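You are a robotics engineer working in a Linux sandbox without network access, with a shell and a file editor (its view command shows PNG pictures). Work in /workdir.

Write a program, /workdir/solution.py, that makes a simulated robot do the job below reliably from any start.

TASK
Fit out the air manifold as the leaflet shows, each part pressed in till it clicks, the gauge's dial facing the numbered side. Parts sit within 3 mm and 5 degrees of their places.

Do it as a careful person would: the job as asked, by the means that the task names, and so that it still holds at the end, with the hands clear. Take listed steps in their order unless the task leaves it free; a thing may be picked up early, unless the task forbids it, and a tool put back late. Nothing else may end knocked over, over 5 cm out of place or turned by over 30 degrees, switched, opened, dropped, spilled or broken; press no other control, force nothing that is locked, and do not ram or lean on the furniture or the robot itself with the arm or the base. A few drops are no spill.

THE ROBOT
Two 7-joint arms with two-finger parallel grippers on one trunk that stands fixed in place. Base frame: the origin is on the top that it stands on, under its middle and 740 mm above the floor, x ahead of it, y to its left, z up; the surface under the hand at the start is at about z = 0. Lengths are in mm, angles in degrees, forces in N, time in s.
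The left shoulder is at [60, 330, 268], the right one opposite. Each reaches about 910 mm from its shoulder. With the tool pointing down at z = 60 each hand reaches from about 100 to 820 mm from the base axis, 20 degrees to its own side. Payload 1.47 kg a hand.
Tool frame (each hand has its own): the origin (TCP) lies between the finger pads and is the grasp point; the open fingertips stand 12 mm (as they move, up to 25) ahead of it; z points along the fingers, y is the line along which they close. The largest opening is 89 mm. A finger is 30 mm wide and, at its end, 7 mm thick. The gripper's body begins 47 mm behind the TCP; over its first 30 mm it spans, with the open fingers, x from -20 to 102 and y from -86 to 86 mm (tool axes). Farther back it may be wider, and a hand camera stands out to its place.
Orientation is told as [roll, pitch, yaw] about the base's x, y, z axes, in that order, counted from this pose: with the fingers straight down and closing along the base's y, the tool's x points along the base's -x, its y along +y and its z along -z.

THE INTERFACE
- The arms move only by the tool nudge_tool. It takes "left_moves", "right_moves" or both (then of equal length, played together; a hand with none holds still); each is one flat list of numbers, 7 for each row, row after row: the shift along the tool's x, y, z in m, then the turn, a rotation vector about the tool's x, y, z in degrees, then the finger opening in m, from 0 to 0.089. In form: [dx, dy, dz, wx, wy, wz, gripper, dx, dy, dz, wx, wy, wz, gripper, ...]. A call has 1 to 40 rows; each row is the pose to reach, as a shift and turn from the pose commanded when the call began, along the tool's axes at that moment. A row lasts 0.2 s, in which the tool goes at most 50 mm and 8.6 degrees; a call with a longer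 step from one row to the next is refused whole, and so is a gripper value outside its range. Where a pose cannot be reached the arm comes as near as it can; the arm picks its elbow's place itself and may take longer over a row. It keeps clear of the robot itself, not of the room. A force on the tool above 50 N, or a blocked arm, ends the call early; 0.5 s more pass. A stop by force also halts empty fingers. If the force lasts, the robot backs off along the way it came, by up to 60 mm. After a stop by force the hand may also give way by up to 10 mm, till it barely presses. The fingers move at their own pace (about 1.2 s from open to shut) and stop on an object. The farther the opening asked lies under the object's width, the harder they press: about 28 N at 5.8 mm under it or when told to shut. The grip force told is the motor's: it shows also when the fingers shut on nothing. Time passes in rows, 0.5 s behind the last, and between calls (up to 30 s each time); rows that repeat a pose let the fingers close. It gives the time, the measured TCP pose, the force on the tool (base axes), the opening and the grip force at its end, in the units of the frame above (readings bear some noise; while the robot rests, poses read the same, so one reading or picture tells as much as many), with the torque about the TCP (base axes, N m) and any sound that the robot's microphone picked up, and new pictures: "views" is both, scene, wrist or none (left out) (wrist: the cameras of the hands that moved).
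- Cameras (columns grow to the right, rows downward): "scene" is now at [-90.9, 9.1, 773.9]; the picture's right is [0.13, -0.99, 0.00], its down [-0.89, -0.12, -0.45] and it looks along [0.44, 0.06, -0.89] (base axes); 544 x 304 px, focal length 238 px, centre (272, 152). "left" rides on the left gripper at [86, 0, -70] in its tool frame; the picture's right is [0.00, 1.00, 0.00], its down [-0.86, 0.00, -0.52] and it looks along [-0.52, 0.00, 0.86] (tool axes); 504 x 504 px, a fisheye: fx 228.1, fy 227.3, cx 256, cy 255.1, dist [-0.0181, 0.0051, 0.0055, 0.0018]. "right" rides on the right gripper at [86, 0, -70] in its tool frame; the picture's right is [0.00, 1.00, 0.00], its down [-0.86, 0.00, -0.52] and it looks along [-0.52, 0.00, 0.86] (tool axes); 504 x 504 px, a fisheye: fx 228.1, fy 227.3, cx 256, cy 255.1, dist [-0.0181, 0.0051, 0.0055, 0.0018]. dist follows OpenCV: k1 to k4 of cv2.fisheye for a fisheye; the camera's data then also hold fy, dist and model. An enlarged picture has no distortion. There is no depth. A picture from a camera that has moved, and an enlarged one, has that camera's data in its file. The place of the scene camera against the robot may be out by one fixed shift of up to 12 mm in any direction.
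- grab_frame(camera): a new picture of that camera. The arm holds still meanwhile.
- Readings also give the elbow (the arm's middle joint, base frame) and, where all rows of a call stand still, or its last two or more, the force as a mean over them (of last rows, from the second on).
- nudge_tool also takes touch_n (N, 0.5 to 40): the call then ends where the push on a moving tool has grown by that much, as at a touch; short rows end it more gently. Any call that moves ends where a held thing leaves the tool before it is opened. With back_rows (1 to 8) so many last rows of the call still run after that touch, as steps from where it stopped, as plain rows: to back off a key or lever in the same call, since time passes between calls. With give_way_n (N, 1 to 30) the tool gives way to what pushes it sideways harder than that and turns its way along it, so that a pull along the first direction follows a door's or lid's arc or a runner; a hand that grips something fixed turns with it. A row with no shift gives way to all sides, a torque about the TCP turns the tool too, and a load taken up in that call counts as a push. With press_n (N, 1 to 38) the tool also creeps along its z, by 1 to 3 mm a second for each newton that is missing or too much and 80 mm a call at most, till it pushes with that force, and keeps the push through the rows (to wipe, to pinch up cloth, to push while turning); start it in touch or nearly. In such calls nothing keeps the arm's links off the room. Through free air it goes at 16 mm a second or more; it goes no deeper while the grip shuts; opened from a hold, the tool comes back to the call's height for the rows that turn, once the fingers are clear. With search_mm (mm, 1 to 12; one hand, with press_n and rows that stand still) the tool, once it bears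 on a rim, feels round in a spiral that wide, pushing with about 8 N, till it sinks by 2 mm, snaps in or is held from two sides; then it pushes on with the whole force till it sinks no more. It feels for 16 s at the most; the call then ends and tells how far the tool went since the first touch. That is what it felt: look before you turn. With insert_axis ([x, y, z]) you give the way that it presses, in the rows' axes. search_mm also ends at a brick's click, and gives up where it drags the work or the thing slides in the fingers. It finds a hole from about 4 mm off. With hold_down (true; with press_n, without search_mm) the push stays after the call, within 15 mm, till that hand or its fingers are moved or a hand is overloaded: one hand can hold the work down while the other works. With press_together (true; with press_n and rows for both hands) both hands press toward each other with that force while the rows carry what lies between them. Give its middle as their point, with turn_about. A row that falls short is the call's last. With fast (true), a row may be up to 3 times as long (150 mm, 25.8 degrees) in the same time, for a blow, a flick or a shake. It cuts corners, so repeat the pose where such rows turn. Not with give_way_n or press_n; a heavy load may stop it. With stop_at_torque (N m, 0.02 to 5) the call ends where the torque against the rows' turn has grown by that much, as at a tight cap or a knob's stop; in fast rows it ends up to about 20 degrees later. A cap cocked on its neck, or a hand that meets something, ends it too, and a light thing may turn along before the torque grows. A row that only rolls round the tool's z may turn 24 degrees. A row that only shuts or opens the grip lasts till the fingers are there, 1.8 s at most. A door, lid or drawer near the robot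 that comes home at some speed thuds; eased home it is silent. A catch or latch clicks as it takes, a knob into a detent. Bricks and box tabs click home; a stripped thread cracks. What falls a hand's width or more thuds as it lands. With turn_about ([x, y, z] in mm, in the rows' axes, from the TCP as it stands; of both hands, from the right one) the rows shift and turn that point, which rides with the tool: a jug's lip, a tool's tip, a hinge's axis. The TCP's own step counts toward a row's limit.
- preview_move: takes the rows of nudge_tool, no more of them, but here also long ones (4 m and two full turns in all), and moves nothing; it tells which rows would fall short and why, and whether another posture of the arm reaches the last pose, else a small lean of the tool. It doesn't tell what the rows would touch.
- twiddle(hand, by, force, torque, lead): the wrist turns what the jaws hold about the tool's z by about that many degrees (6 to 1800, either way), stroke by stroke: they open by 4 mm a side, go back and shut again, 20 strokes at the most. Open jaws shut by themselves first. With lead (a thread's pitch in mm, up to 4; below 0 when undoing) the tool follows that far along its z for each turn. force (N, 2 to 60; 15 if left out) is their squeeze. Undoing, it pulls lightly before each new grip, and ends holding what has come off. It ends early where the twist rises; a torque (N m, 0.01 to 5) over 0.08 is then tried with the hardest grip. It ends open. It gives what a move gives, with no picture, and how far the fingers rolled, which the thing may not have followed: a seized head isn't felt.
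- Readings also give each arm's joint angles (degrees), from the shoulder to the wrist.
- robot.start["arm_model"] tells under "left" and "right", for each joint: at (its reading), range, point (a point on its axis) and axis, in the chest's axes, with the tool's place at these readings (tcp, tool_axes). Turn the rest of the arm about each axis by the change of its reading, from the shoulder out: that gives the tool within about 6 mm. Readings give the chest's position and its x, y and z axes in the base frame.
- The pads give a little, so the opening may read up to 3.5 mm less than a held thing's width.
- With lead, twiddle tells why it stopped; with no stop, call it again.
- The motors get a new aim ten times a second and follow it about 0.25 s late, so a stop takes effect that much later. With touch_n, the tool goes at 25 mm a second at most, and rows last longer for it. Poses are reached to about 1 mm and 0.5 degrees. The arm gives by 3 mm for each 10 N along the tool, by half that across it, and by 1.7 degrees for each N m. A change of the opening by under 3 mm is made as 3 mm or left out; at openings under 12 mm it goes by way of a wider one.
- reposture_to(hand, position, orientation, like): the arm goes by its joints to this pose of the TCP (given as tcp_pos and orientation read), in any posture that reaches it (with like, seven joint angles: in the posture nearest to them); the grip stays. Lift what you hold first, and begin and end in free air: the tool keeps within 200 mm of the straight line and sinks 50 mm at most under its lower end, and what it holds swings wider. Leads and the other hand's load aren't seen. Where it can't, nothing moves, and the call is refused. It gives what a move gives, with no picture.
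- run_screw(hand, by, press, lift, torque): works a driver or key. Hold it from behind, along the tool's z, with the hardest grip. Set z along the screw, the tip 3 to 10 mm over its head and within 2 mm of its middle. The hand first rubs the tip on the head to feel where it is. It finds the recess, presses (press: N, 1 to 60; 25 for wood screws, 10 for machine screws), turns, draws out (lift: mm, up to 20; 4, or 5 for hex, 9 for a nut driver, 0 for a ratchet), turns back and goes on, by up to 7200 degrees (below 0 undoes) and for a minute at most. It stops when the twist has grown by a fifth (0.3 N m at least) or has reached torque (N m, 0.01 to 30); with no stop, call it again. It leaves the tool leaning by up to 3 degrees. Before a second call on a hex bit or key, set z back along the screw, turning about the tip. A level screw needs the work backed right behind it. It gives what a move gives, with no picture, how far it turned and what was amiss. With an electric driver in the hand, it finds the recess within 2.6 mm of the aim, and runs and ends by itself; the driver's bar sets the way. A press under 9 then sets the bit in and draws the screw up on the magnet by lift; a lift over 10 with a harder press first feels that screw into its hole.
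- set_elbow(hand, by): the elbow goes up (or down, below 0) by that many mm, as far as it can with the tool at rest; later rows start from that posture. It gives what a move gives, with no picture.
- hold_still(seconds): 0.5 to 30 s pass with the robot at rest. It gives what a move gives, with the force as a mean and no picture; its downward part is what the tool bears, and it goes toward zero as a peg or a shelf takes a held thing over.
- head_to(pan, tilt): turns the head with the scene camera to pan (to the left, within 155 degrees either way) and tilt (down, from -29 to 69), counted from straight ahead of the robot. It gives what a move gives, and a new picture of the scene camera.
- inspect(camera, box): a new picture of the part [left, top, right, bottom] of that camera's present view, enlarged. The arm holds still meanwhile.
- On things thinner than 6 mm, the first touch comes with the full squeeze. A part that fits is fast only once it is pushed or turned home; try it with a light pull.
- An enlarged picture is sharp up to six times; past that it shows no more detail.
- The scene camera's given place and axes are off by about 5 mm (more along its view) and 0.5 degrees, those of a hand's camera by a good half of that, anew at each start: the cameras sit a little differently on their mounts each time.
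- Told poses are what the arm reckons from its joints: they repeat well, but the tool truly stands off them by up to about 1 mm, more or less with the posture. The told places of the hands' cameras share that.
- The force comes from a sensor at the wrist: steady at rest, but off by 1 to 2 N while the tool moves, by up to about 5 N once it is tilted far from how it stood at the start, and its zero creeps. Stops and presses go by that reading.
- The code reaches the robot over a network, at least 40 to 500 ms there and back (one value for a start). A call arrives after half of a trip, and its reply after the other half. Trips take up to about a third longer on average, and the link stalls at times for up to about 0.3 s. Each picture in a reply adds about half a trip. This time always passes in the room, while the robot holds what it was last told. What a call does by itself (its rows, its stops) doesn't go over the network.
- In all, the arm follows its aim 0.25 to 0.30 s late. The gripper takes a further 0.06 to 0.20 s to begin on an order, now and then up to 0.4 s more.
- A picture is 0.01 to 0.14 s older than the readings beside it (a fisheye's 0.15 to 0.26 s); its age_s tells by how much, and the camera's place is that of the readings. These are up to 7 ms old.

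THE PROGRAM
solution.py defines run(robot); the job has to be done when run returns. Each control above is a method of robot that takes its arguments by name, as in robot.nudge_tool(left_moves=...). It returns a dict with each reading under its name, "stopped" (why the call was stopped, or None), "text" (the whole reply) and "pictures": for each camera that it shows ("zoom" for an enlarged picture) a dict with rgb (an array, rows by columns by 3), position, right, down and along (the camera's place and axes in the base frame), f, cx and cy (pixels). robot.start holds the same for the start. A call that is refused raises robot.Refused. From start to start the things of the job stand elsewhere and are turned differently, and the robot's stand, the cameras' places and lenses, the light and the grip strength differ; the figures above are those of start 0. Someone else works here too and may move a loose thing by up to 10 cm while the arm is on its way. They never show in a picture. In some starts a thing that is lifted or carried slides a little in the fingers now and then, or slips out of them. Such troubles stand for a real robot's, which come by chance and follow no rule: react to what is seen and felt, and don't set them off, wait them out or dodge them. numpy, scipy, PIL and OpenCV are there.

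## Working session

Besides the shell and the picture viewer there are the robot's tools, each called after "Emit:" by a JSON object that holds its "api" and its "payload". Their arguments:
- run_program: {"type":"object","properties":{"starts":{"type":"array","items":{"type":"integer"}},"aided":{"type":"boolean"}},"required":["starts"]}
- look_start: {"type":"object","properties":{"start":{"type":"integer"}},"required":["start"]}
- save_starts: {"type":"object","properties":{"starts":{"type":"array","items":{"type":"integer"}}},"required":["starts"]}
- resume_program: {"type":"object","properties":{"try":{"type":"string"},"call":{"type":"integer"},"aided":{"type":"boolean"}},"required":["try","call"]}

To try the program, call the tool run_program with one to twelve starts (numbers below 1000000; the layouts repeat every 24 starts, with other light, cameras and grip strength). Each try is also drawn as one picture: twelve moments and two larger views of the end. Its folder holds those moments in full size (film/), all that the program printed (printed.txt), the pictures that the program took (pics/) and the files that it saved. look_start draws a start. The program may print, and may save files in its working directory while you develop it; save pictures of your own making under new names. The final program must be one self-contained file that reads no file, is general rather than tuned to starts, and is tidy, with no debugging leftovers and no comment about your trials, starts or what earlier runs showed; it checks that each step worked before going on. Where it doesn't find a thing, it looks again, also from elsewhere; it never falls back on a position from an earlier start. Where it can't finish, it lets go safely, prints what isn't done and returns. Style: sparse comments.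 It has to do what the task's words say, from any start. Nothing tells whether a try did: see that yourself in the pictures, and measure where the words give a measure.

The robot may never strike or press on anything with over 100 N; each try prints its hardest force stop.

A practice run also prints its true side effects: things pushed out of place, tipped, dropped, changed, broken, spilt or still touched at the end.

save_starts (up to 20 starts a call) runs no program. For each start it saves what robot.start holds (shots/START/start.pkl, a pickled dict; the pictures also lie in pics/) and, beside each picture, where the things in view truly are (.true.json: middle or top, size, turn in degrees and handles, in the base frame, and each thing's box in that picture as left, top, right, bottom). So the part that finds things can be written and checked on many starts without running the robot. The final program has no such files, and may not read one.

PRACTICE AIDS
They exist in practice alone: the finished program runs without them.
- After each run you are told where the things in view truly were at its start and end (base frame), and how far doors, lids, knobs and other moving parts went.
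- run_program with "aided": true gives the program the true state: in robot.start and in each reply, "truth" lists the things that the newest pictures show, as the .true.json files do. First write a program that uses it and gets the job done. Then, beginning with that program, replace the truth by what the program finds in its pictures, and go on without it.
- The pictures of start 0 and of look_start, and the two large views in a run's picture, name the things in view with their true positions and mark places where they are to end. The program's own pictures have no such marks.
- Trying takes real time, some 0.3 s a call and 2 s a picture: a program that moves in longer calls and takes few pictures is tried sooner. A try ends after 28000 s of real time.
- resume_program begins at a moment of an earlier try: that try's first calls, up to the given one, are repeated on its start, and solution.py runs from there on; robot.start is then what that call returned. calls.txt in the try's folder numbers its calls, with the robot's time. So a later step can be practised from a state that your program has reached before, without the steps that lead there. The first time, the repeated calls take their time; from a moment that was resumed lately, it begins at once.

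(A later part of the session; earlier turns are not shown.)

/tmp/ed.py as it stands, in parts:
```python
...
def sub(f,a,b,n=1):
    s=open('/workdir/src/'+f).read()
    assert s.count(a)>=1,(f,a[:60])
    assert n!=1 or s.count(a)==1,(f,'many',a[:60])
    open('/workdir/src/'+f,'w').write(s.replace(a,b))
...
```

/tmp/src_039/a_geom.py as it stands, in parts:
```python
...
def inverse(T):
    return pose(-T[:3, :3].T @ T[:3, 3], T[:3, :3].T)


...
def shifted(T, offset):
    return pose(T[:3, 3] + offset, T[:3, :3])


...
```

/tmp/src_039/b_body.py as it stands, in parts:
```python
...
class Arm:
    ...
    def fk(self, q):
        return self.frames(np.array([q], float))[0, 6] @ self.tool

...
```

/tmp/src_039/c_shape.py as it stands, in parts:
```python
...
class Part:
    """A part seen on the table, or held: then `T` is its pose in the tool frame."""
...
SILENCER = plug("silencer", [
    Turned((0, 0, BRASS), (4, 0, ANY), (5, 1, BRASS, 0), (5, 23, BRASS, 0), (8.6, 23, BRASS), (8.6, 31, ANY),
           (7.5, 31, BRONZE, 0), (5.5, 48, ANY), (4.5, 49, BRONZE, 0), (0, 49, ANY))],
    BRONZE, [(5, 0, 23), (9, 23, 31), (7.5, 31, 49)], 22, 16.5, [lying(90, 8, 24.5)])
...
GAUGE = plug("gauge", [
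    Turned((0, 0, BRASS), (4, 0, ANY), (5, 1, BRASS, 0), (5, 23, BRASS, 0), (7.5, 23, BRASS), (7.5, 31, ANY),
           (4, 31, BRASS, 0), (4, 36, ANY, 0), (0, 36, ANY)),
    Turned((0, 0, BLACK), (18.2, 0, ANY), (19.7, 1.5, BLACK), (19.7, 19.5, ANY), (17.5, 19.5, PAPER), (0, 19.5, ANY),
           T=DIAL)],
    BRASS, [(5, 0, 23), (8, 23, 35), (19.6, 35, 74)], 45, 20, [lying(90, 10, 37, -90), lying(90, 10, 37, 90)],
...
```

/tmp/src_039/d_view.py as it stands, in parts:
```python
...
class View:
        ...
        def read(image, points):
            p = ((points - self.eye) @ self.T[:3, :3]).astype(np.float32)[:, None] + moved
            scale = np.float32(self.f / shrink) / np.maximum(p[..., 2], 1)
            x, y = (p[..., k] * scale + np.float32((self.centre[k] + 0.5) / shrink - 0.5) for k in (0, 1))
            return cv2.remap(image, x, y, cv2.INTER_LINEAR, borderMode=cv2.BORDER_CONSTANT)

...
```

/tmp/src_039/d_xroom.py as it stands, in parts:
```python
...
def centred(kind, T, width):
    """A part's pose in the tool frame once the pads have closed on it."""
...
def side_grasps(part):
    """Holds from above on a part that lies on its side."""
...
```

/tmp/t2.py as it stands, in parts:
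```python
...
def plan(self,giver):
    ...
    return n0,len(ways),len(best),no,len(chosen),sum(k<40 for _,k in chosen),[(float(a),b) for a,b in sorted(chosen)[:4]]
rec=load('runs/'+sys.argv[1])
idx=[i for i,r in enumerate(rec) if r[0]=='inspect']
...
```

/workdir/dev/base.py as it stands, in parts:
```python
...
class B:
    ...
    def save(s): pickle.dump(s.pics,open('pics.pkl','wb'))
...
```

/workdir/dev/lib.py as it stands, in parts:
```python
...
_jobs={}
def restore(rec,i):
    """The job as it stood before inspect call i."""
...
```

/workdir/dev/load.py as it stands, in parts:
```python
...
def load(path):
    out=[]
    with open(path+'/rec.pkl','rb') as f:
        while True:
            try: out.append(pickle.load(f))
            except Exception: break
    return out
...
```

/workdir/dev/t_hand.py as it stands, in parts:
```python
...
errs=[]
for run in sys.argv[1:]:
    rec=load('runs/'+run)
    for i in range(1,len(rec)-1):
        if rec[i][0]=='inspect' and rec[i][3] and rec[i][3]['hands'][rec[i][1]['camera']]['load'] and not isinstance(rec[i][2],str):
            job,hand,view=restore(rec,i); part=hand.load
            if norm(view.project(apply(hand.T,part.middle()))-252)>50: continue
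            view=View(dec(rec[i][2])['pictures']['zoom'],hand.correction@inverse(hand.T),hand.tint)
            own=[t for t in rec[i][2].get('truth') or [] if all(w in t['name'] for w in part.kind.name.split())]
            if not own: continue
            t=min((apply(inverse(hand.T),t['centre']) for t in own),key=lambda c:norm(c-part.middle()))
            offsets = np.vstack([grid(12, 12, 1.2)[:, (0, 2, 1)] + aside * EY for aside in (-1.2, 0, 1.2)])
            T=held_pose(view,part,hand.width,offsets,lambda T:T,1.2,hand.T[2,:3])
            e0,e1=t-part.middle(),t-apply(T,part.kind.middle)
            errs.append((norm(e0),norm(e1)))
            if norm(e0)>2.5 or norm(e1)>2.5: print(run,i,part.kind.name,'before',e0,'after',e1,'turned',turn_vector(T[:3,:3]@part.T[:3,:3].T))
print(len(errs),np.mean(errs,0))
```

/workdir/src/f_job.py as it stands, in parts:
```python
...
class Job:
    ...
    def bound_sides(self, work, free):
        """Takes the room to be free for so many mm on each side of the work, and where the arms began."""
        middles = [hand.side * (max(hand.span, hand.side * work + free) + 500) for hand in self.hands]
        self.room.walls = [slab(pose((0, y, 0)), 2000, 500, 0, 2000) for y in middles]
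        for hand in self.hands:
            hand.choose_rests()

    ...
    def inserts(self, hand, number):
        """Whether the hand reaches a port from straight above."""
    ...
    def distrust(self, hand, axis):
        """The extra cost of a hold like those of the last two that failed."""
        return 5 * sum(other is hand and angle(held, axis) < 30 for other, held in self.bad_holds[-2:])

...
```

```bash
cd /workdir && python3 - <<'E'
exec(open('/workdir/dev/ed.py').read())
sub('f_job.py','"""The extra cost of a hold like those of the last two that failed."""','"""The extra cost of a hold that is like one of the last two that failed."""')
E
python3 dev/final.py | grep -v "unused local"
python3 - <<'E'
s=open('/tmp/t2.py').read()
s=s[:s.index("rec=load")]+'''
for run in sys.argv[1:]:
  rec=load('runs/'+run)
  idx=[i for i,r in enumerate(rec) if r[0]=='inspect' and not isinstance(r[2],str)]
  job,hand,view=restore(rec,idx[-20])
  job.bound_sides(job.room.middle,850)
  out=[]
  for giver in job.hands:
    taker=giver.partner
    taker.q=taker.rests[0]; taker.T=taker.arm.fk(taker.q); taker.load=None; taker.width=20
    giver.q=giver.rests[0]; giver.T=giver.arm.fk(giver.q)
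    for kind in (SILENCER,GAUGE):
      part=Part(kind,shifted(kind.rests[0],np.array([300,0,0.])))
      for g in [g for g in side_grasps(part) if g.use=='stem' and g.cost==0]:
        giver.load=Part(kind,centred(kind,inverse(g.T)@part.T,g.width)); giver.width=g.width-2
        r=plan(job,giver); out.append(f"{giver.name[0]}{kind.name[0]} {r[4]}/{r[6][0][0] if r[6] else None}")
    giver.load=None
  print(run,round(job.room.middle),[job.inserts(h,n) for h in job.hands for n in (1,5)],*out,flush=True)
  _jobs.clear()
'''
open('/tmp/t3.py','w').write(s)
E
(timeout 560 python3 /tmp/t3.py 034_start24 034_start25 034_start26 034_start27 034_start28 034_start29 034_start31 034_start32 > /tmp/o1 2>&1 &  timeout 560 python3 /tmp/t3.py 034_start33 034_start34 038_start37 038_start38 038_start39 038_start40 038_start41 041_start18 > /tmp/o2 2>&1; wait); cat /tmp/o1 /tmp/o2 | sed 's/np.True_/T/g;s/np.False_/F/g'
```

```text
unused globals {'run'}
stored only []
unused methods []
blank runs 0 lines 2213
034_start24 75 [T, T, T, T] ls 275/8.0 ls 298/2.8 lg 260/7.4 lg 277/2.6 rs 285/8.0 rs 318/2.8 rg 274/6.9 rg 306/2.6
034_start25 175 [T, T, T, T] ls 250/7.4 ls 273/2.2 lg 231/6.7 lg 251/1.6 rs 286/7.6 rs 301/2.5 rg 277/6.2 rg 290/2.8
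034_start26 142 [T, T, T, T] ls 264/7.2 ls 290/2.0 lg 246/6.3 lg 268/1.9 rs 290/7.6 rs 314/2.5 rg 278/5.7 rg 299/2.5
034_start27 62 [T, T, T, T] ls 275/8.0 ls 303/2.8 lg 264/7.4 lg 290/2.6 rs 286/8.0 rs 318/2.8 rg 274/6.9 rg 304/2.6
034_start28 65 [T, T, T, T] ls 278/7.3 ls 297/2.4 lg 266/6.2 lg 279/2.3 rs 280/6.8 rs 314/2.1 rg 272/5.9 rg 301/2.0
034_start29 76 [T, T, T, T] ls 275/8.0 ls 301/2.8 lg 263/7.4 lg 287/2.6 rs 285/8.0 rs 319/2.8 rg 274/6.9 rg 305/2.6
034_start31 70 [T, T, T, T] ls 275/8.0 ls 295/2.8 lg 261/7.4 lg 281/2.6 rs 286/8.0 rs 320/2.8 rg 275/6.9 rg 307/2.6
034_start32 79 [T, T, T, T] ls 275/8.0 ls 296/2.8 lg 261/7.4 lg 279/2.6 rs 284/8.0 rs 317/2.8 rg 272/6.9 rg 304/2.6
034_start33 72 [T, T, T, T] ls 275/8.0 ls 300/2.8 lg 263/7.4 lg 287/2.6 rs 286/8.0 rs 320/2.7 rg 274/7.4 rg 307/2.6
034_start34 76 [T, T, T, T] ls 275/8.0 ls 300/2.8 lg 262/7.4 lg 285/2.6 rs 285/8.0 rs 319/2.8 rg 274/6.9 rg 305/2.6
038_start37 174 [T, T, T, T] ls 248/7.3 ls 269/2.2 lg 231/6.8 lg 242/1.4 rs 289/7.5 rs 303/2.6 rg 277/6.2 rg 290/2.6
038_start38 83 [T, T, T, T] ls 275/8.0 ls 300/2.8 lg 258/7.4 lg 283/2.6 rs 286/8.0 rs 319/2.7 rg 275/6.6 rg 307/2.6
038_start39 183 [T, T, T, T] ls 241/7.5 ls 264/1.5 lg 231/6.6 lg 252/1.5 rs 286/7.8 rs 302/2.7 rg 278/6.4 rg 292/2.9
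038_start40 64 [T, T, T, T] ls 275/8.0 ls 298/2.8 lg 264/7.4 lg 284/2.6 rs 285/8.0 rs 319/2.8 rg 275/6.9 rg 305/2.6
038_start41 72 [T, T, T, T] ls 275/8.0 ls 294/2.8 lg 261/7.4 lg 281/2.6 rs 285/8.0 rs 317/2.8 rg 272/7.5 rg 304/2.6
041_start18 361 [T, T, False, T] ls 183/10.1 ls 207/4.7 lg 177/8.5 lg 194/4.8 rs 220/9.0 rs 219/3.7 rg 203/8.1 rg 197/2.6
```

```bash
cd /workdir && python3 dev/final.py | grep -v "unused local"; rm -rf /tmp/src_042; cp -r src /tmp/src_042; cp solution.py /tmp/final_042.py; md5sum solution.py
```

```text
unused globals {'run'}
stored only []
unused methods []
blank runs 0 lines 2213
da630298f209d6d01fe40bebc7460932  solution.py
```

Emit:
{"api": "run_program", "payload": {"starts": [21,22,23]}}

```text
start 21: the program ran to its end; ended at 1616 s after 834 calls; force stops 0; side effects: none; picture: runs/042_start21/film.png
truly, at the start (base frame, mm): red manifold block middle [325.0, 178.0, 19.0], turned -90.0 degrees; large brass cartridge middle [400.0, 270.0, 12.0], turned -54.0 degrees; blue release collet middle [260.0, 104.0, 9.0], turned 21.0 degrees; large brass cartridge middle [101.0, 163.0, 12.0], turned 61.0 degrees; blue release collet middle [540.0, -24.0, 9.0], turned 90.0 degrees; small brass cartridge middle [129.0, 240.0, 12.0], turned 127.0 degrees; orange release collet middle [411.0, 208.0, 9.0], turned 157.0 degrees; large brass cartridge middle [416.0, 324.0, 12.0], turned 74.0 degrees; blue release collet middle [421.0, 35.0, 9.0], turned 176.0 degrees; small brass cartridge middle [402.0, 91.0, 12.0], turned -115.0 degrees; orange release collet middle [256.0, -133.0, 9.0], turned -129.0 degrees; push-in hose tail middle [460.0, -20.0, 9.0], turned -48.0 degrees; push-in hose tail middle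 [113.0, 12.0, 9.0], turned 32.0 degrees; yellow blanking stopper middle [133.0, 80.0, 10.0], turned -124.0 degrees; sintered bronze silencer middle [424.0, 393.0, 8.0], turned -162.0 degrees; black pressure gauge middle [356.0, -121.0, 10.0], turned -69.0 degrees
truly, at the end (base frame, mm): red manifold block middle [325.0, 177.0, 19.0], turned -90.0 degrees; large brass cartridge middle [325.0, 215.0, 36.0], turned -174.0 degrees; blue release collet middle [325.0, 215.0, 47.0], turned -68.0 degrees; large brass cartridge middle [325.0, 135.0, 36.0], turned 135.0 degrees; small brass cartridge middle [325.0, 95.0, 36.0], turned 82.0 degrees; orange release collet middle [325.0, 175.0, 47.0], turned 75.0 degrees; large brass cartridge middle [325.0, 255.0, 36.0], turned 149.0 degrees; blue release collet middle [325.0, 255.0, 47.0], turned 100.0 degrees; small brass cartridge middle [325.0, 175.0, 36.0], turned -24.0 degrees; orange release collet middle [325.0, 95.0, 47.0], turned 142.0 degrees; push-in hose tail middle [325.0, 255.0, 58.0], turned -166.0 degrees; push-in hose tail middle [325.0, 135.0, 58.0], turned -170.0 degrees; yellow blanking stopper middle [325.0, 215.0, 53.0], turned 178.0 degrees; sintered bronze silencer middle [325.0, 95.0, 57.0], turned 91.0 degrees; black pressure gauge middle [325.0, 175.0, 69.0], turned -90.0 degrees; amber clear cover middle [226.0, -435.0, 32.0], turned -90.0 degrees

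start 22: the program ran to its end; ended at 1635 s after 843 calls; force stops 0; side effects: none; picture: runs/042_start22/film.png
truly, at the start (base frame, mm): red manifold block middle [276.0, 118.0, 19.0], turned -81.0 degrees; large brass cartridge middle [373.0, 129.0, 12.0], turned 96.0 degrees; blue release collet middle [111.0, 146.0, 9.0], turned -173.0 degrees; large brass cartridge middle [375.0, 242.0, 12.0], turned -171.0 degrees; blue release collet middle [387.0, -196.0, 9.0], turned 155.0 degrees; small brass cartridge middle [109.0, 259.0, 12.0], turned 176.0 degrees; orange release collet middle [33.0, 81.0, 9.0], turned 149.0 degrees; large brass cartridge middle [467.0, 306.0, 12.0], turned -21.0 degrees; blue release collet middle [375.0, 40.0, 9.0], turned -63.0 degrees; small brass cartridge middle [388.0, 334.0, 12.0], turned 44.0 degrees; orange release collet middle [378.0, -111.0, 9.0], turned -27.0 degrees; push-in hose tail middle [303.0, -194.0, 9.0], turned -88.0 degrees; push-in hose tail middle [366.0, -28.0, 9.0], turned -36.0 degrees; yellow blanking stopper middle [102.0, 21.0, 10.0], turned 166.0 degrees; sintered bronze silencer middle [173.0, 252.0, 8.0], turned -98.0 degrees; black pressure gauge middle [242.0, -190.0, 10.0], turned -90.0 degrees
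truly, at the end (base frame, mm): red manifold block middle [276.0, 118.0, 19.0], turned -81.0 degrees; large brass cartridge middle [270.0, 155.0, 36.0], turned 104.0 degrees; blue release collet middle [111.0, 146.0, 9.0], turned -173.0 degrees; large brass cartridge middle [103.0, -135.0, 12.0], turned -111.0 degrees; blue release collet middle [387.0, -196.0, 9.0], turned 155.0 degrees; small brass cartridge middle [283.0, 80.0, 43.0], turned -163.0 degrees; orange release collet middle [33.0, 81.0, 9.0], turned 149.0 degrees; large brass cartridge middle [264.0, 195.0, 36.0], turned -70.0 degrees; blue release collet middle [375.0, 40.0, 9.0], turned -63.0 degrees; small brass cartridge middle [276.0, 116.0, 36.0], turned -43.0 degrees; orange release collet middle [378.0, -111.0, 9.0], turned -27.0 degrees; push-in hose tail middle [303.0, -194.0, 9.0], turned -88.0 degrees; push-in hose tail middle [366.0, -28.0, 9.0], turned -36.0 degrees; yellow blanking stopper middle [102.0, 21.0, 10.0], turned 166.0 degrees; sintered bronze silencer middle [173.0, 252.0, 8.0], turned -98.0 degrees; black pressure gauge middle [242.0, -190.0, 10.0], turned -90.0 degrees
Stopped: no hold on the large cartridge would do.
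Not done: the large cartridge in port 4.
Not done: the small cartridge in port 5.
Not done: the blue collet in port 1.
Not done: the blue collet in port 2.
Not done: the orange collet in port 3.
Not done: the blue collet in port 4.
Not done: the orange collet in port 5.
Not done: the hose tail in port 1.
Not done: the stopper in port 2.
Not done: the hose tail in port 4.
Not done: the silencer in port 5.
Not done: the gauge in port 3.

start 23: the program ran to its end; ended at 1245 s after 757 calls; force stops 0; side effects: none; picture: runs/042_start23/film.png
truly, at the start (base frame, mm): red manifold block middle [318.0, 90.0, 19.0], turned -87.0 degrees; large brass cartridge middle [144.0, -14.0, 12.0], turned 7.0 degrees; blue release collet middle [453.0, -99.0, 9.0], turned -36.0 degrees; large brass cartridge middle [432.0, 327.0, 12.0], turned -172.0 degrees; blue release collet middle [425.0, 57.0, 9.0], turned 88.0 degrees; small brass cartridge middle [91.0, 226.0, 12.0], turned -64.0 degrees; orange release collet middle [422.0, 153.0, 9.0], turned 66.0 degrees; large brass cartridge middle [149.0, 223.0, 12.0], turned 174.0 degrees; blue release collet middle [305.0, -245.0, 9.0], turned 100.0 degrees; small brass cartridge middle [133.0, 76.0, 12.0], turned 163.0 degrees; orange release collet middle [445.0, -173.0, 9.0], turned -162.0 degrees; push-in hose tail middle [427.0, -22.0, 9.0], turned 56.0 degrees; push-in hose tail middle [91.0, 137.0, 9.0], turned 29.0 degrees; yellow blanking stopper middle [73.0, -44.0, 10.0], turned 84.0 degrees; sintered bronze silencer middle [384.0, -23.0, 8.0], turned -177.0 degrees; black pressure gauge middle [387.0, -237.0, 10.0], turned 99.0 degrees
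truly, at the end (base frame, mm): red manifold block middle [316.0, 90.0, 19.0], turned -89.0 degrees; large brass cartridge middle [317.0, 48.0, 36.0], turned -37.0 degrees; blue release collet middle [314.0, 168.0, 47.0], turned -126.0 degrees; large brass cartridge middle [314.0, 168.0, 36.0], turned -126.0 degrees; blue release collet middle [317.0, 48.0, 47.0], turned 28.0 degrees; small brass cartridge middle [316.0, 88.0, 36.0], turned -79.0 degrees; orange release collet middle [316.0, 88.0, 47.0], turned 23.0 degrees; large brass cartridge middle [315.0, 128.0, 36.0], turned 99.0 degrees; blue release collet middle [315.0, 128.0, 47.0], turned 25.0 degrees; small brass cartridge middle [318.0, 8.0, 36.0], turned 133.0 degrees; orange release collet middle [318.0, 8.0, 47.0], turned -145.0 degrees; push-in hose tail middle [317.0, 48.0, 58.0], turned 155.0 degrees; push-in hose tail middle [314.0, 168.0, 58.0], turned 169.0 degrees; sintered bronze silencer middle [318.0, 8.0, 57.0], turned 123.0 degrees; black pressure gauge middle [316.0, 88.0, 69.0], turned -88.0 degrees; black plunger switch middle [220.0, 543.0, 23.0], turned -91.0 degrees
```

```bash
cd /workdir && cat > dev/pics.py <<'E'
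import glob,json,sys
from PIL import Image, ImageDraw
run,a,n=sys.argv[1],int(sys.argv[2]),int(sys.argv[3]); S=int(sys.argv[4]) if len(sys.argv)>4 else 250
fs=sorted(glob.glob(f'/workdir/runs/{run}/pics/*_zoom.png'),key=lambda f:int(f.split('/')[-1].split('_')[0]))
print(len(fs)); cols=1500//S
fs=list(enumerate(fs))[a:a+n]
W=Image.new('RGB',(cols*S,(len(fs)+cols-1)//cols*S)); d=ImageDraw.Draw(W)
for i,(k,f) in enumerate(fs):
    W.paste(Image.open(f).resize((S,S)),(i%cols*S,i//cols*S)); j=json.load(open(f[:-3]+'json'))
    d.text((i%cols*S+3,i//cols*S+3),f"{k} #{f.split('/')[-1][:-9]} {[round(v) for v in j['position']]}",fill=(255,0,255))
W.save('/tmp/b.png')
E
python3 dev/pics.py 042_start22 22 36
```

```text
145
```

View /tmp/b.png

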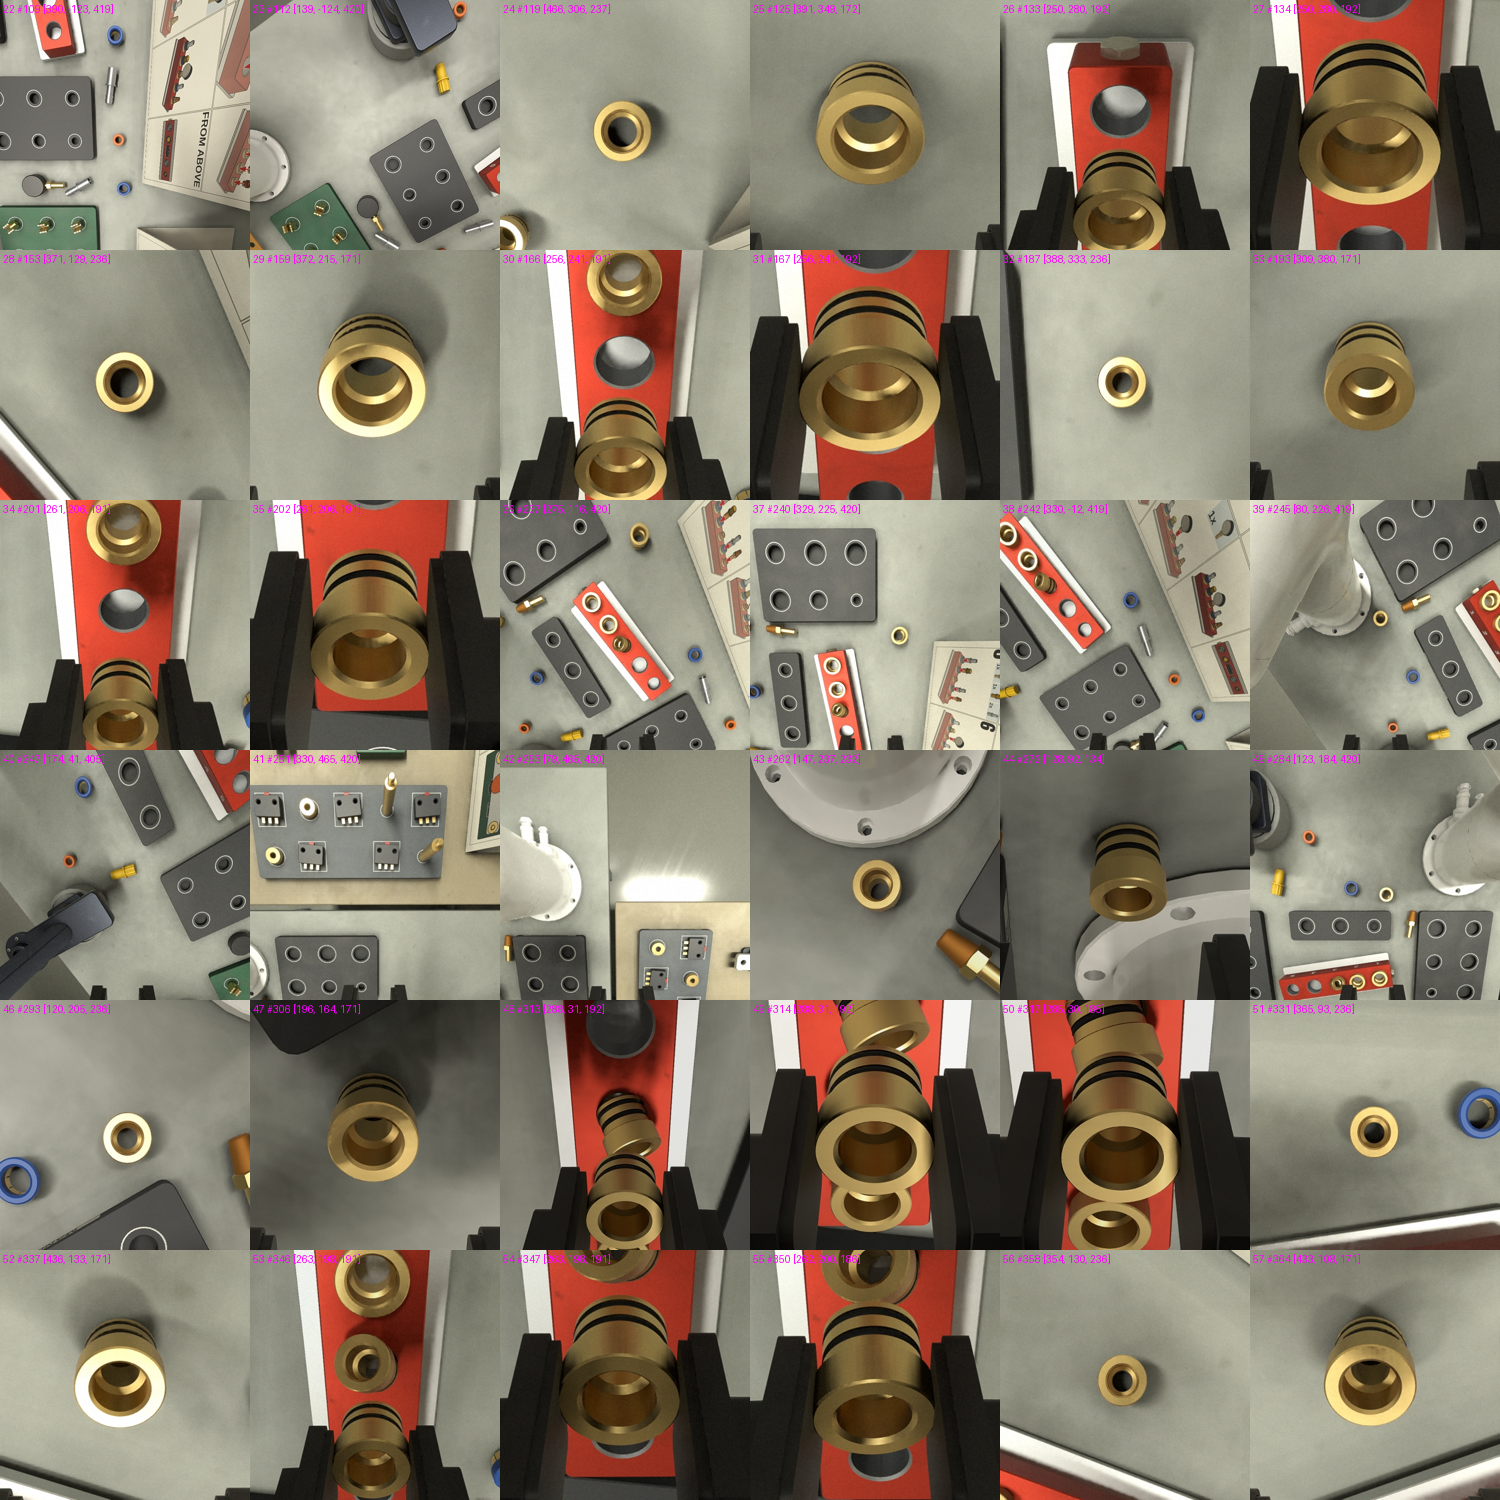

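```bash
cd /workdir && awk 'NR>=160 && NR<=225' runs/042_start22/calls.txt | awk '{printf "%s:%s:%s  ", $1,$2,substr($4,1,5)}'; echo; ls runs/042_start22/pics | sed -n 55,90p | tr '\n' ' '; python3 dev/pics.py 042_start22 58 48
```

```text
160:341.1:repos  161:342.8:repos  162:343.1:previ  163:343.4:inspe  164:344.0:inspe  165:345.9:nudge  166:347.9:nudge  167:349.1:nudge  168:350.6:nudge  169:352.2:nudge  170:354.1:nudge  171:369.8:nudge  172:371.6:nudge  173:372.9:nudge  174:375.1:nudge  175:376.3:nudge  176:377.8:nudge  177:379.9:nudge  178:381.3:nudge  179:382.5:nudge  180:383.8:nudge  181:385.3:nudge  182:387.4:nudge  183:388.8:nudge  184:390.1:nudge  185:391.3:nudge  186:392.9:nudge  187:394.9:nudge  188:396.3:nudge  189:397.5:nudge  190:399.7:nudge  191:401.0:nudge  192:403.0:nudge  193:405.4:nudge  194:406.8:nudge  195:408.8:repos  196:409.1:inspe  197:414.3:repos  198:414.6:inspe  199:420.4:repos  200:420.7:inspe  201:425.0:repos  202:426.6:repos  203:426.9:inspe  204:432.5:repos  205:432.8:inspe  206:435.4:repos  207:437.6:repos  208:437.9:inspe  209:446.3:repos  210:446.5:inspe  211:456.1:repos  212:458.2:repos  213:459.8:repos  214:461.6:repos  215:463.4:repos  216:465.3:repos  217:465.6:inspe  218:473.0:nudge  219:476.3:repos  220:477.7:repos  221:480.8:repos  222:483.1:repos  223:484.7:repos  224:485.0:previ  225:486.4:nudge  
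112_zoom.json 112_zoom.png 119_zoom.json 119_zoom.png 125_zoom.json 125_zoom.png 133_zoom.json 133_zoom.png 134_zoom.json 134_zoom.png 153_zoom.json 153_zoom.png 159_zoom.json 159_zoom.png 166_zoom.json 166_zoom.png 167_zoom.json 167_zoom.png 187_zoom.json 187_zoom.png 193_zoom.json 193_zoom.png 201_zoom.json 201_zoom.png 202_zoom.json 202_zoom.png 237_zoom.json 237_zoom.png 240_zoom.json 240_zoom.png 242_zoom.json 242_zoom.png 245_zoom.json 245_zoom.png 247_zoom.json 247_zoom.png 145
```

View /tmp/b.png

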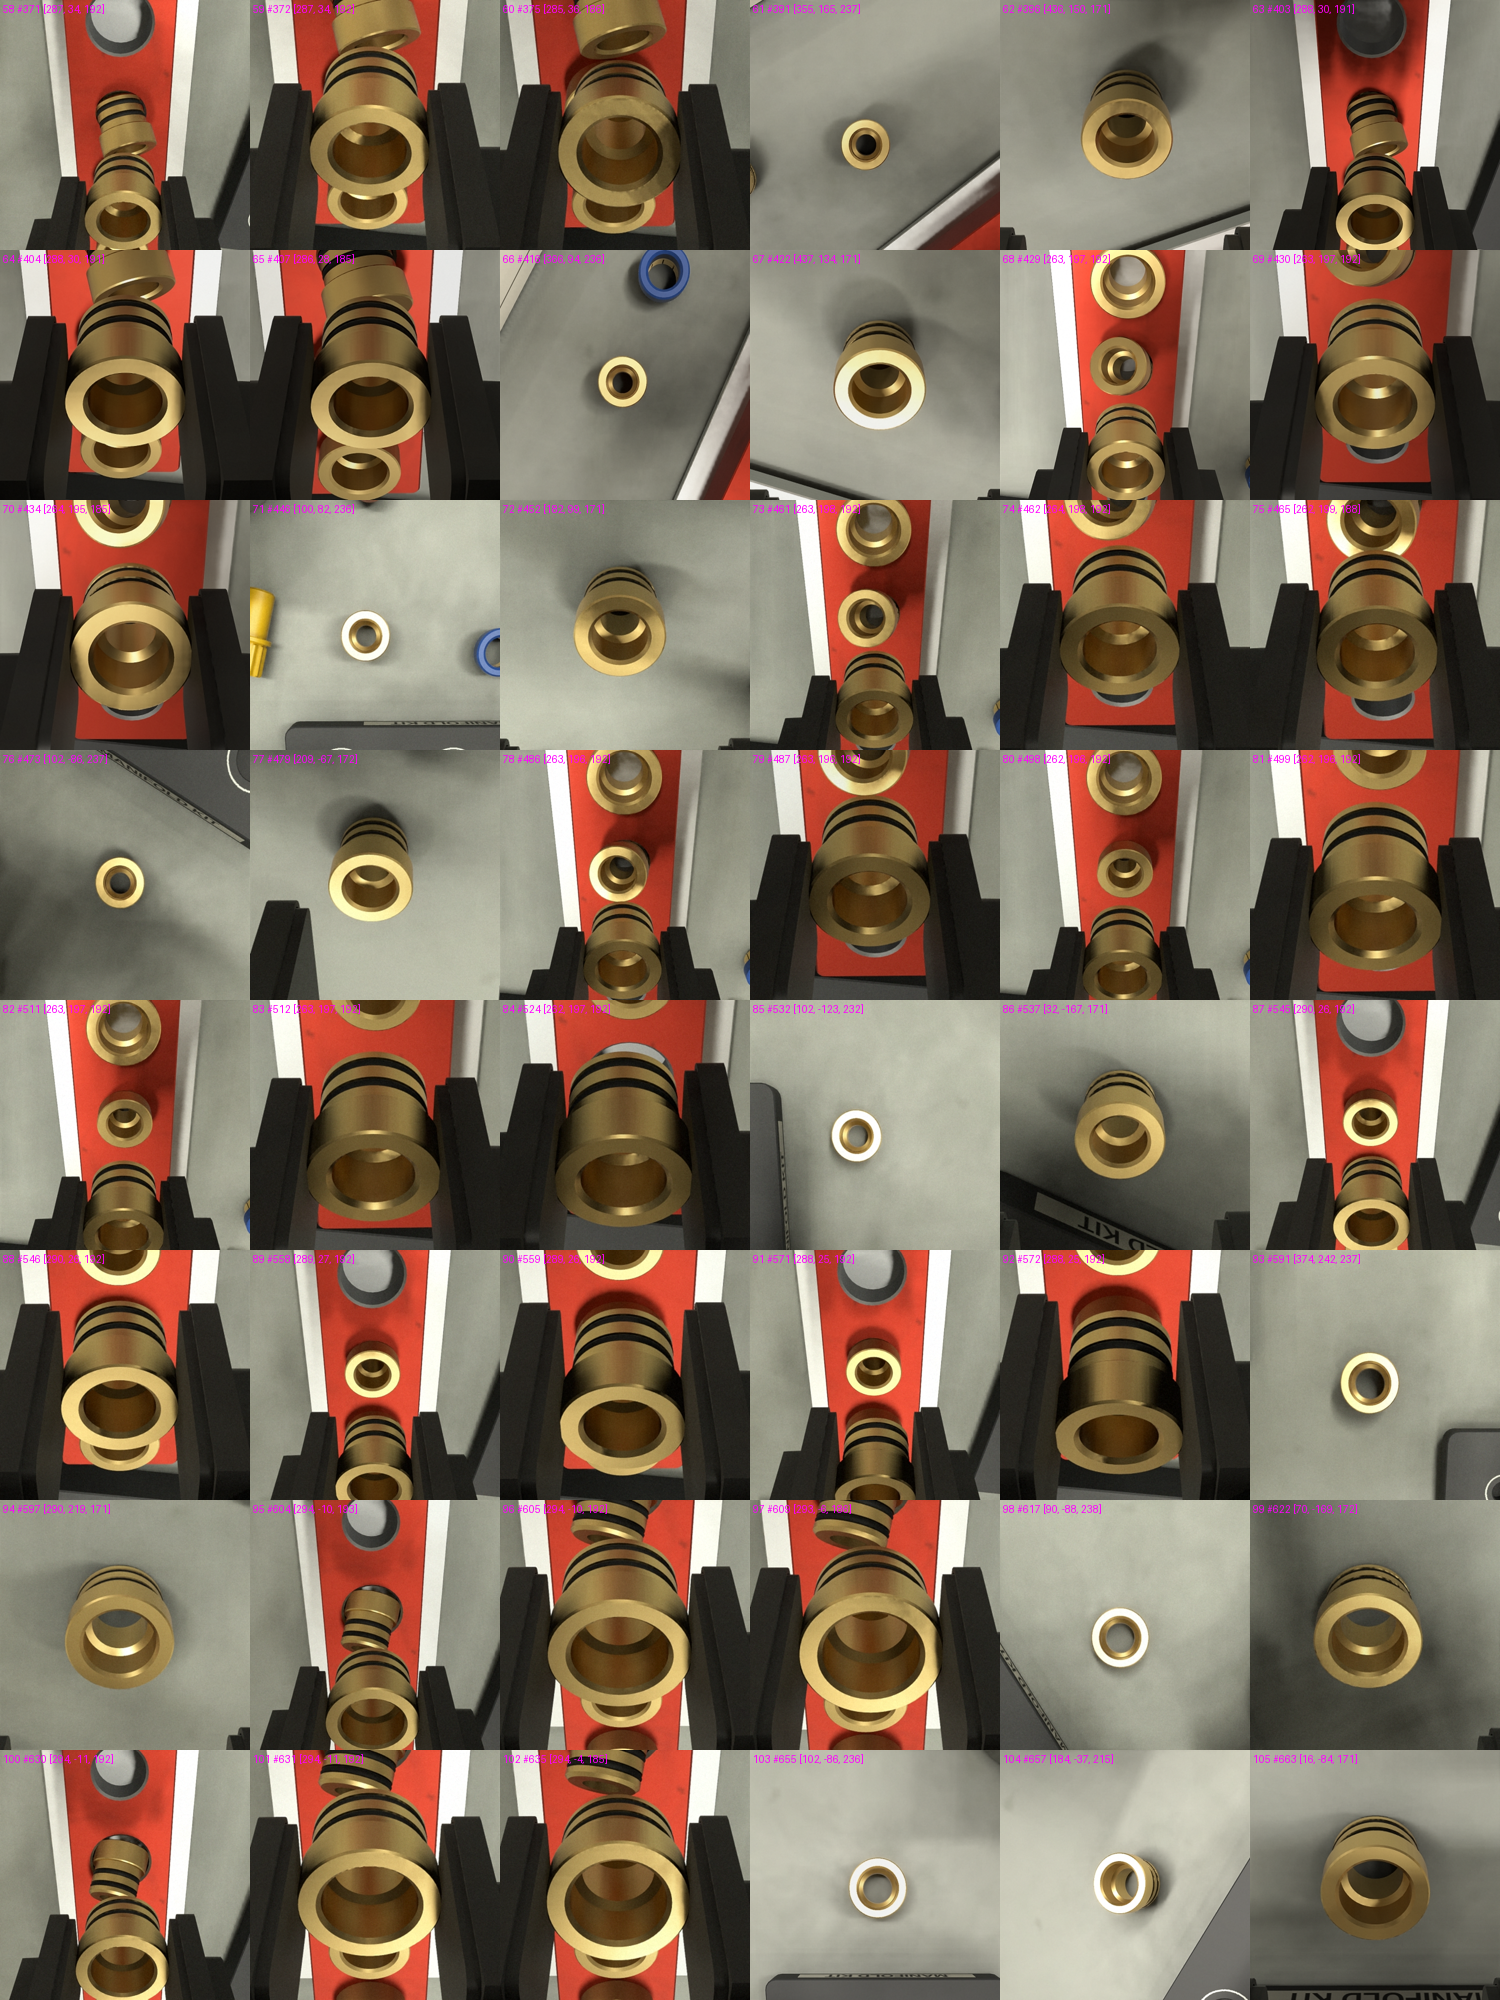

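```bash
cd /workdir && python3 - <<'E'
from PIL import Image
p='/workdir/runs/042_start22/pics/%d_zoom.png'
W=Image.new('RGB',(1512,1008))
for i,n in enumerate((201,202,313,346)): W.paste(Image.open(p%n),(i%3*504,i//3*504))
W.paste(Image.open(p%237).crop((170,210,338,378)).resize((504,504),Image.BICUBIC),(504,504))
W.paste(Image.open(p%240).crop((100,320,268,488)).resize((504,504),Image.BICUBIC),(1008,504))
W.save('/tmp/b.png')
E
grep -h -B3 -A3 "sought" runs/03[4-9]*/log.txt runs/041*/log.txt | grep -E "rim|insert|sought|top" | cut -c1-150 | head -60; grep -h "insert" runs/03[4-9]*/log.txt runs/041*/log.txt | wc -l
```

```text
   insert 2.4 of 11.5 [ 0.1 -0.1  2.4]
   sought [ 0.7  1.5 12.8]
   top [0.7 0.5 1.6] [0.7 0.  0.4] False
   insert 2.5 of 11.5 [-0.4 -0.   2.5]
   sought [ 1.1 -0.4 13.3]
   top [ 0.1 -0.7  1.9] [-0.2  0.4  0.8] False
   insert 1.7 of 6.5 [-0.1  0.5  1.7]
   sought [-3.6 -0.6  8. ]
   top [0.5 0.3 2. ] [-0.5 -0.5  1. ] False
   insert 0.8 of 6.5 [-0.2 -0.1  0.8]
   sought [-0.   0.5  7.4]
   top [ 0.7 -0.7  2. ] [-0.2  0.1  1.2] False
   insert 1.1 of 6.5 [-0.2  0.4  1.1]
   sought [-1.  -0.2  7.7]
   top [1.1 0.4 2. ] [-0.6 -0.8  1.4] False
   insert 18.8 of 20.5 [-0.9  0.6 18.9]
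   sought [-0.2 -4.6 20.8]
   top [ 0.6 -0.5  2.1] [0.1 0.1 0.6] False
   insert 1.9 of 11.5 [-0.1 -0.   1.9]
   sought [-0.7  0.6 12.8]
   top [-0.  -0.5  1.5] [0.  0.6 1.3] False
   insert 2.7 of 11.5 [-0.3  0.1  2.7]
   sought [ 0.3  0.4 12.9]
   top [0.  0.1 1.5] [-0.2  0.1  1.5] False
   insert 1.0 of 6.5 [ 0.9 -0.6  1. ]
   sought [-0.3 -1.4  8.1]
   top [-0.5 -0.3  0.5] [1.3 1.2 0. ] True
   insert 2.0 of 6.5 [ 0.5 -0.1  2. ]
   sought [-0.5 -1.2  7.5]
   top [ 0.3 -0.2  1.6] [ 1.   0.3 -0.4] False
in hand stopper [-0.   0.   0.1] [-0.1 -0.   0. ] 0.69 [49 30 34 48 49 48 34 28 27 20 17]
   insert 2.0 of 20.5 [0.2 0.2 2. ]
   sought [-0.4 -0.2 21.8]
   top [-0.1  0.   1.7] [1.5 0.9 0. ] False
HOME stopper 2 True 0.4 [-0.8 -2. ]
   insert 10.8 of 20.5 [ 0.5  0.4 10.8]
   sought [-1.1  0.9 21.8]
   top [0.3 0.1 1.9] [0.3 0.1 1.8] False
   insert 2.6 of 11.5 [ 0.5 -0.1  2.6]
   sought [-0.3 -0.3 13.2]
   top [0.3 0.1 0.4] [-0.1  0.1  1. ] False
   insert 1.6 of 11.5 [ 0.3 -0.3  1.6]
   sought [ 0.3 -1.5 13. ]
   top [-0.3 -0.2  0.5] [-0.8  0.   1.6] False
   insert 1.0 of 6.5 [-0.1 -0.4  1. ]
   sought [-0.9 -1.7  7.5]
   top [1.1 0.1 0.6] [-0.4  0.1  1.9] False
   insert 1.2 of 6.5 [ 1.3 -0.4  1.1]
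   sought [0.9 0.4 7.8]
   top [ 0.6 -0.6  0.6] [-0.4  0.1  2.1] False
   insert 0.8 of 6.5 [ 0.6 -1.1  0.9]
   sought [ 0.8 -1.6  7.9]
   top [0.5 0.2 1.8] [ 0.6 -0.3  1. ] False
   insert 4.7 of 6.5 [ 0.7 -0.2  4.8]
   sought [ 1.5 -0.2  7.2]
   top [ 0.2 -0.8  1.9] [-0.4  0.7  1.1] False
   insert 2.0 of 20.5 [ 0.1 -0.2  2. ]
   sought [-0.   0.8 22.1]
   top [-0.2 -0.2  1.9] [0.1 1.4 1.1] False
   insert 2.2 of 11.5 [ 0.1 -0.2  2.2]
327
```

View /tmp/b.png

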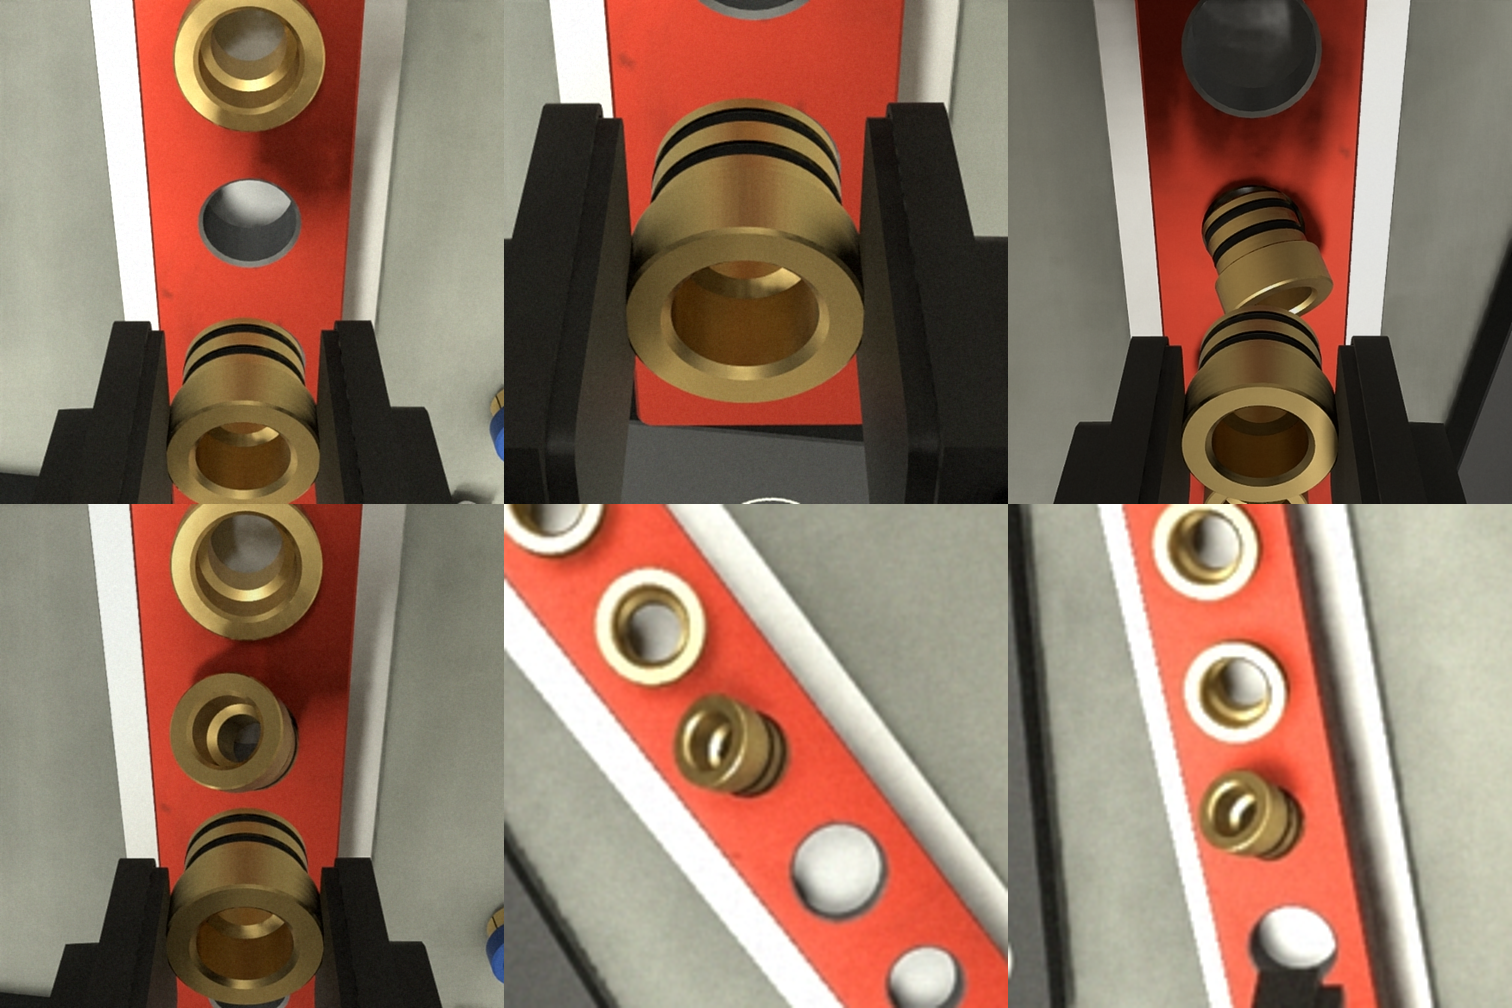

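```bash
cd /workdir && cat > /tmp/t4.py <<'E'
exec(open('/workdir/dev/lib.py').read())
import glob,re
out=[]
for d in sorted(glob.glob('runs/03[4-9]*')+glob.glob('runs/041*')):
    try: rec=load(d)
    except Exception: continue
    for i,(n,k,r,_) in enumerate(rec):
        if n=='nudge_tool' and 'search_mm' in k and not isinstance(r,str):
            extra=[l for l in r['text'].split('\n') if not l.startswith(('left','right','time','chest','head '))]
            out.append((r['time']-rec[i-1][2]['time'],d[5:],i,' '.join(extra)[:330]))
out.sort()
print(len(out),np.round([o[0] for o in out],1))
for o in out[:2]+out[30:32]+out[-8:]: print(round(o[0],1),*o[1:])
E
python3 /tmp/t4.py; grep -h "   rim" runs/03[4-9]*/log.txt runs/041*/log.txt | awk '{print int($2+100.5)-100}' | sort -n | uniq -c | tr '\n' ';'; grep -h "HOME" runs/03[4-9]*/log.txt runs/041*/log.txt | grep -v True | head
```

```text
95 [ 2.4  2.7  2.8  2.8  2.8  2.9  2.9  3.   3.   3.   3.   3.   3.1  3.1  3.1  3.1  3.1  3.1  3.2  3.2  3.2  3.2  3.2  3.2  3.2  3.3  3.4  3.4  3.5  3.5  3.7  3.7  3.7  3.7  3.8  3.9  3.9  4.   4.
  4.4  4.5  4.9  5.1  5.9  6.5  6.6  6.6  7.1  7.1  7.3  7.3  7.4  7.4  7.5  7.5  7.6  7.7  7.7  7.8  7.8  7.9  7.9  7.9  7.9  7.9  7.9  8.   8.   8.   8.2  8.2  8.3  8.3  8.4  8.4  8.6  8.7  8.8
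  8.8  8.8  8.9  9.2  9.6 10.  10.1 10.3 10.3 10.8 12.9 17.3 17.3 17.7 17.7 18.  18.2]
2.4 038_start36 347 the left tool went since the first touch: [-0.5, 0.0, -6.1] stopped in row 6 (left hand): it sank and bears again, or is held from two sides; the commanded pose is now the measured one
2.7 039_start64 771 the right tool went since the first touch: [-0.2, -0.4, -11.6] stopped in row 6 (right hand): it sank and bears again, or is held from two sides; the commanded pose is now the measured one
3.7 034_start26 569 the right tool went since the first touch: [-0.4, -0.9, -19.6] stopped in row 6 (right hand): it sank and bears again, or is held from two sides; the commanded pose is now the measured one
3.7 041_start18 292 the left tool went since the first touch: [-0.5, -0.2, -6.6] stopped in row 6 (left hand): it sank and bears again, or is held from two sides; the commanded pose is now the measured one
10.8 034_start32 219 the right tool went since the first touch: [-0.3, 0.3, -0.9] stopped in row 6 (right hand): it sank and bears again, or is held from two sides; the commanded pose is now the measured one
12.9 034_start29 654 the left tool went since the first touch: [-0.6, 0.3, -1.8] stopped in row 6 (left hand): it sank and bears again, or is held from two sides; the commanded pose is now the measured one
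17.3 034_start25 692 the left tool went since the first touch: [-5.0, 0.8, 0.1]
17.3 034_start29 429 the right tool went since the first touch: [-1.6, -0.1, -4.9]
17.7 034_start24 430 the right tool went since the first touch: [-0.9, -3.4, 0.1] heard: pop
17.7 034_start33 306 the right tool went since the first touch: [-1.4, -2.6, 0.0] heard: pop
18.0 038_start39 180 the right tool went since the first touch: [-1.4, -1.5, 0.1]
18.2 039_start64 276 the right tool went since the first touch: [-1.1, -1.1, -0.8]
      1 -3;      5 -2;     52 -1;    151 0;    104 1;     12 2;      1 3;      1 5;HOME blue collet 2 False 1.4 [-2.2  1.1]
```

```bash
cd /workdir && cat > solution.py <<'E'
def run(robot):
    print("\n".join(l for l in robot.start["text"].splitlines() if not l.startswith(("chest", "head ")) and "joint" not in l and "elbow" not in l))
    for h in ("left", "right"):
        if robot.start[h + "_tcp_pos"][2] < 200:
            robot.inspect(camera=h, box=[160, 200, 350, 390])
E
```

```text
(no output)
```

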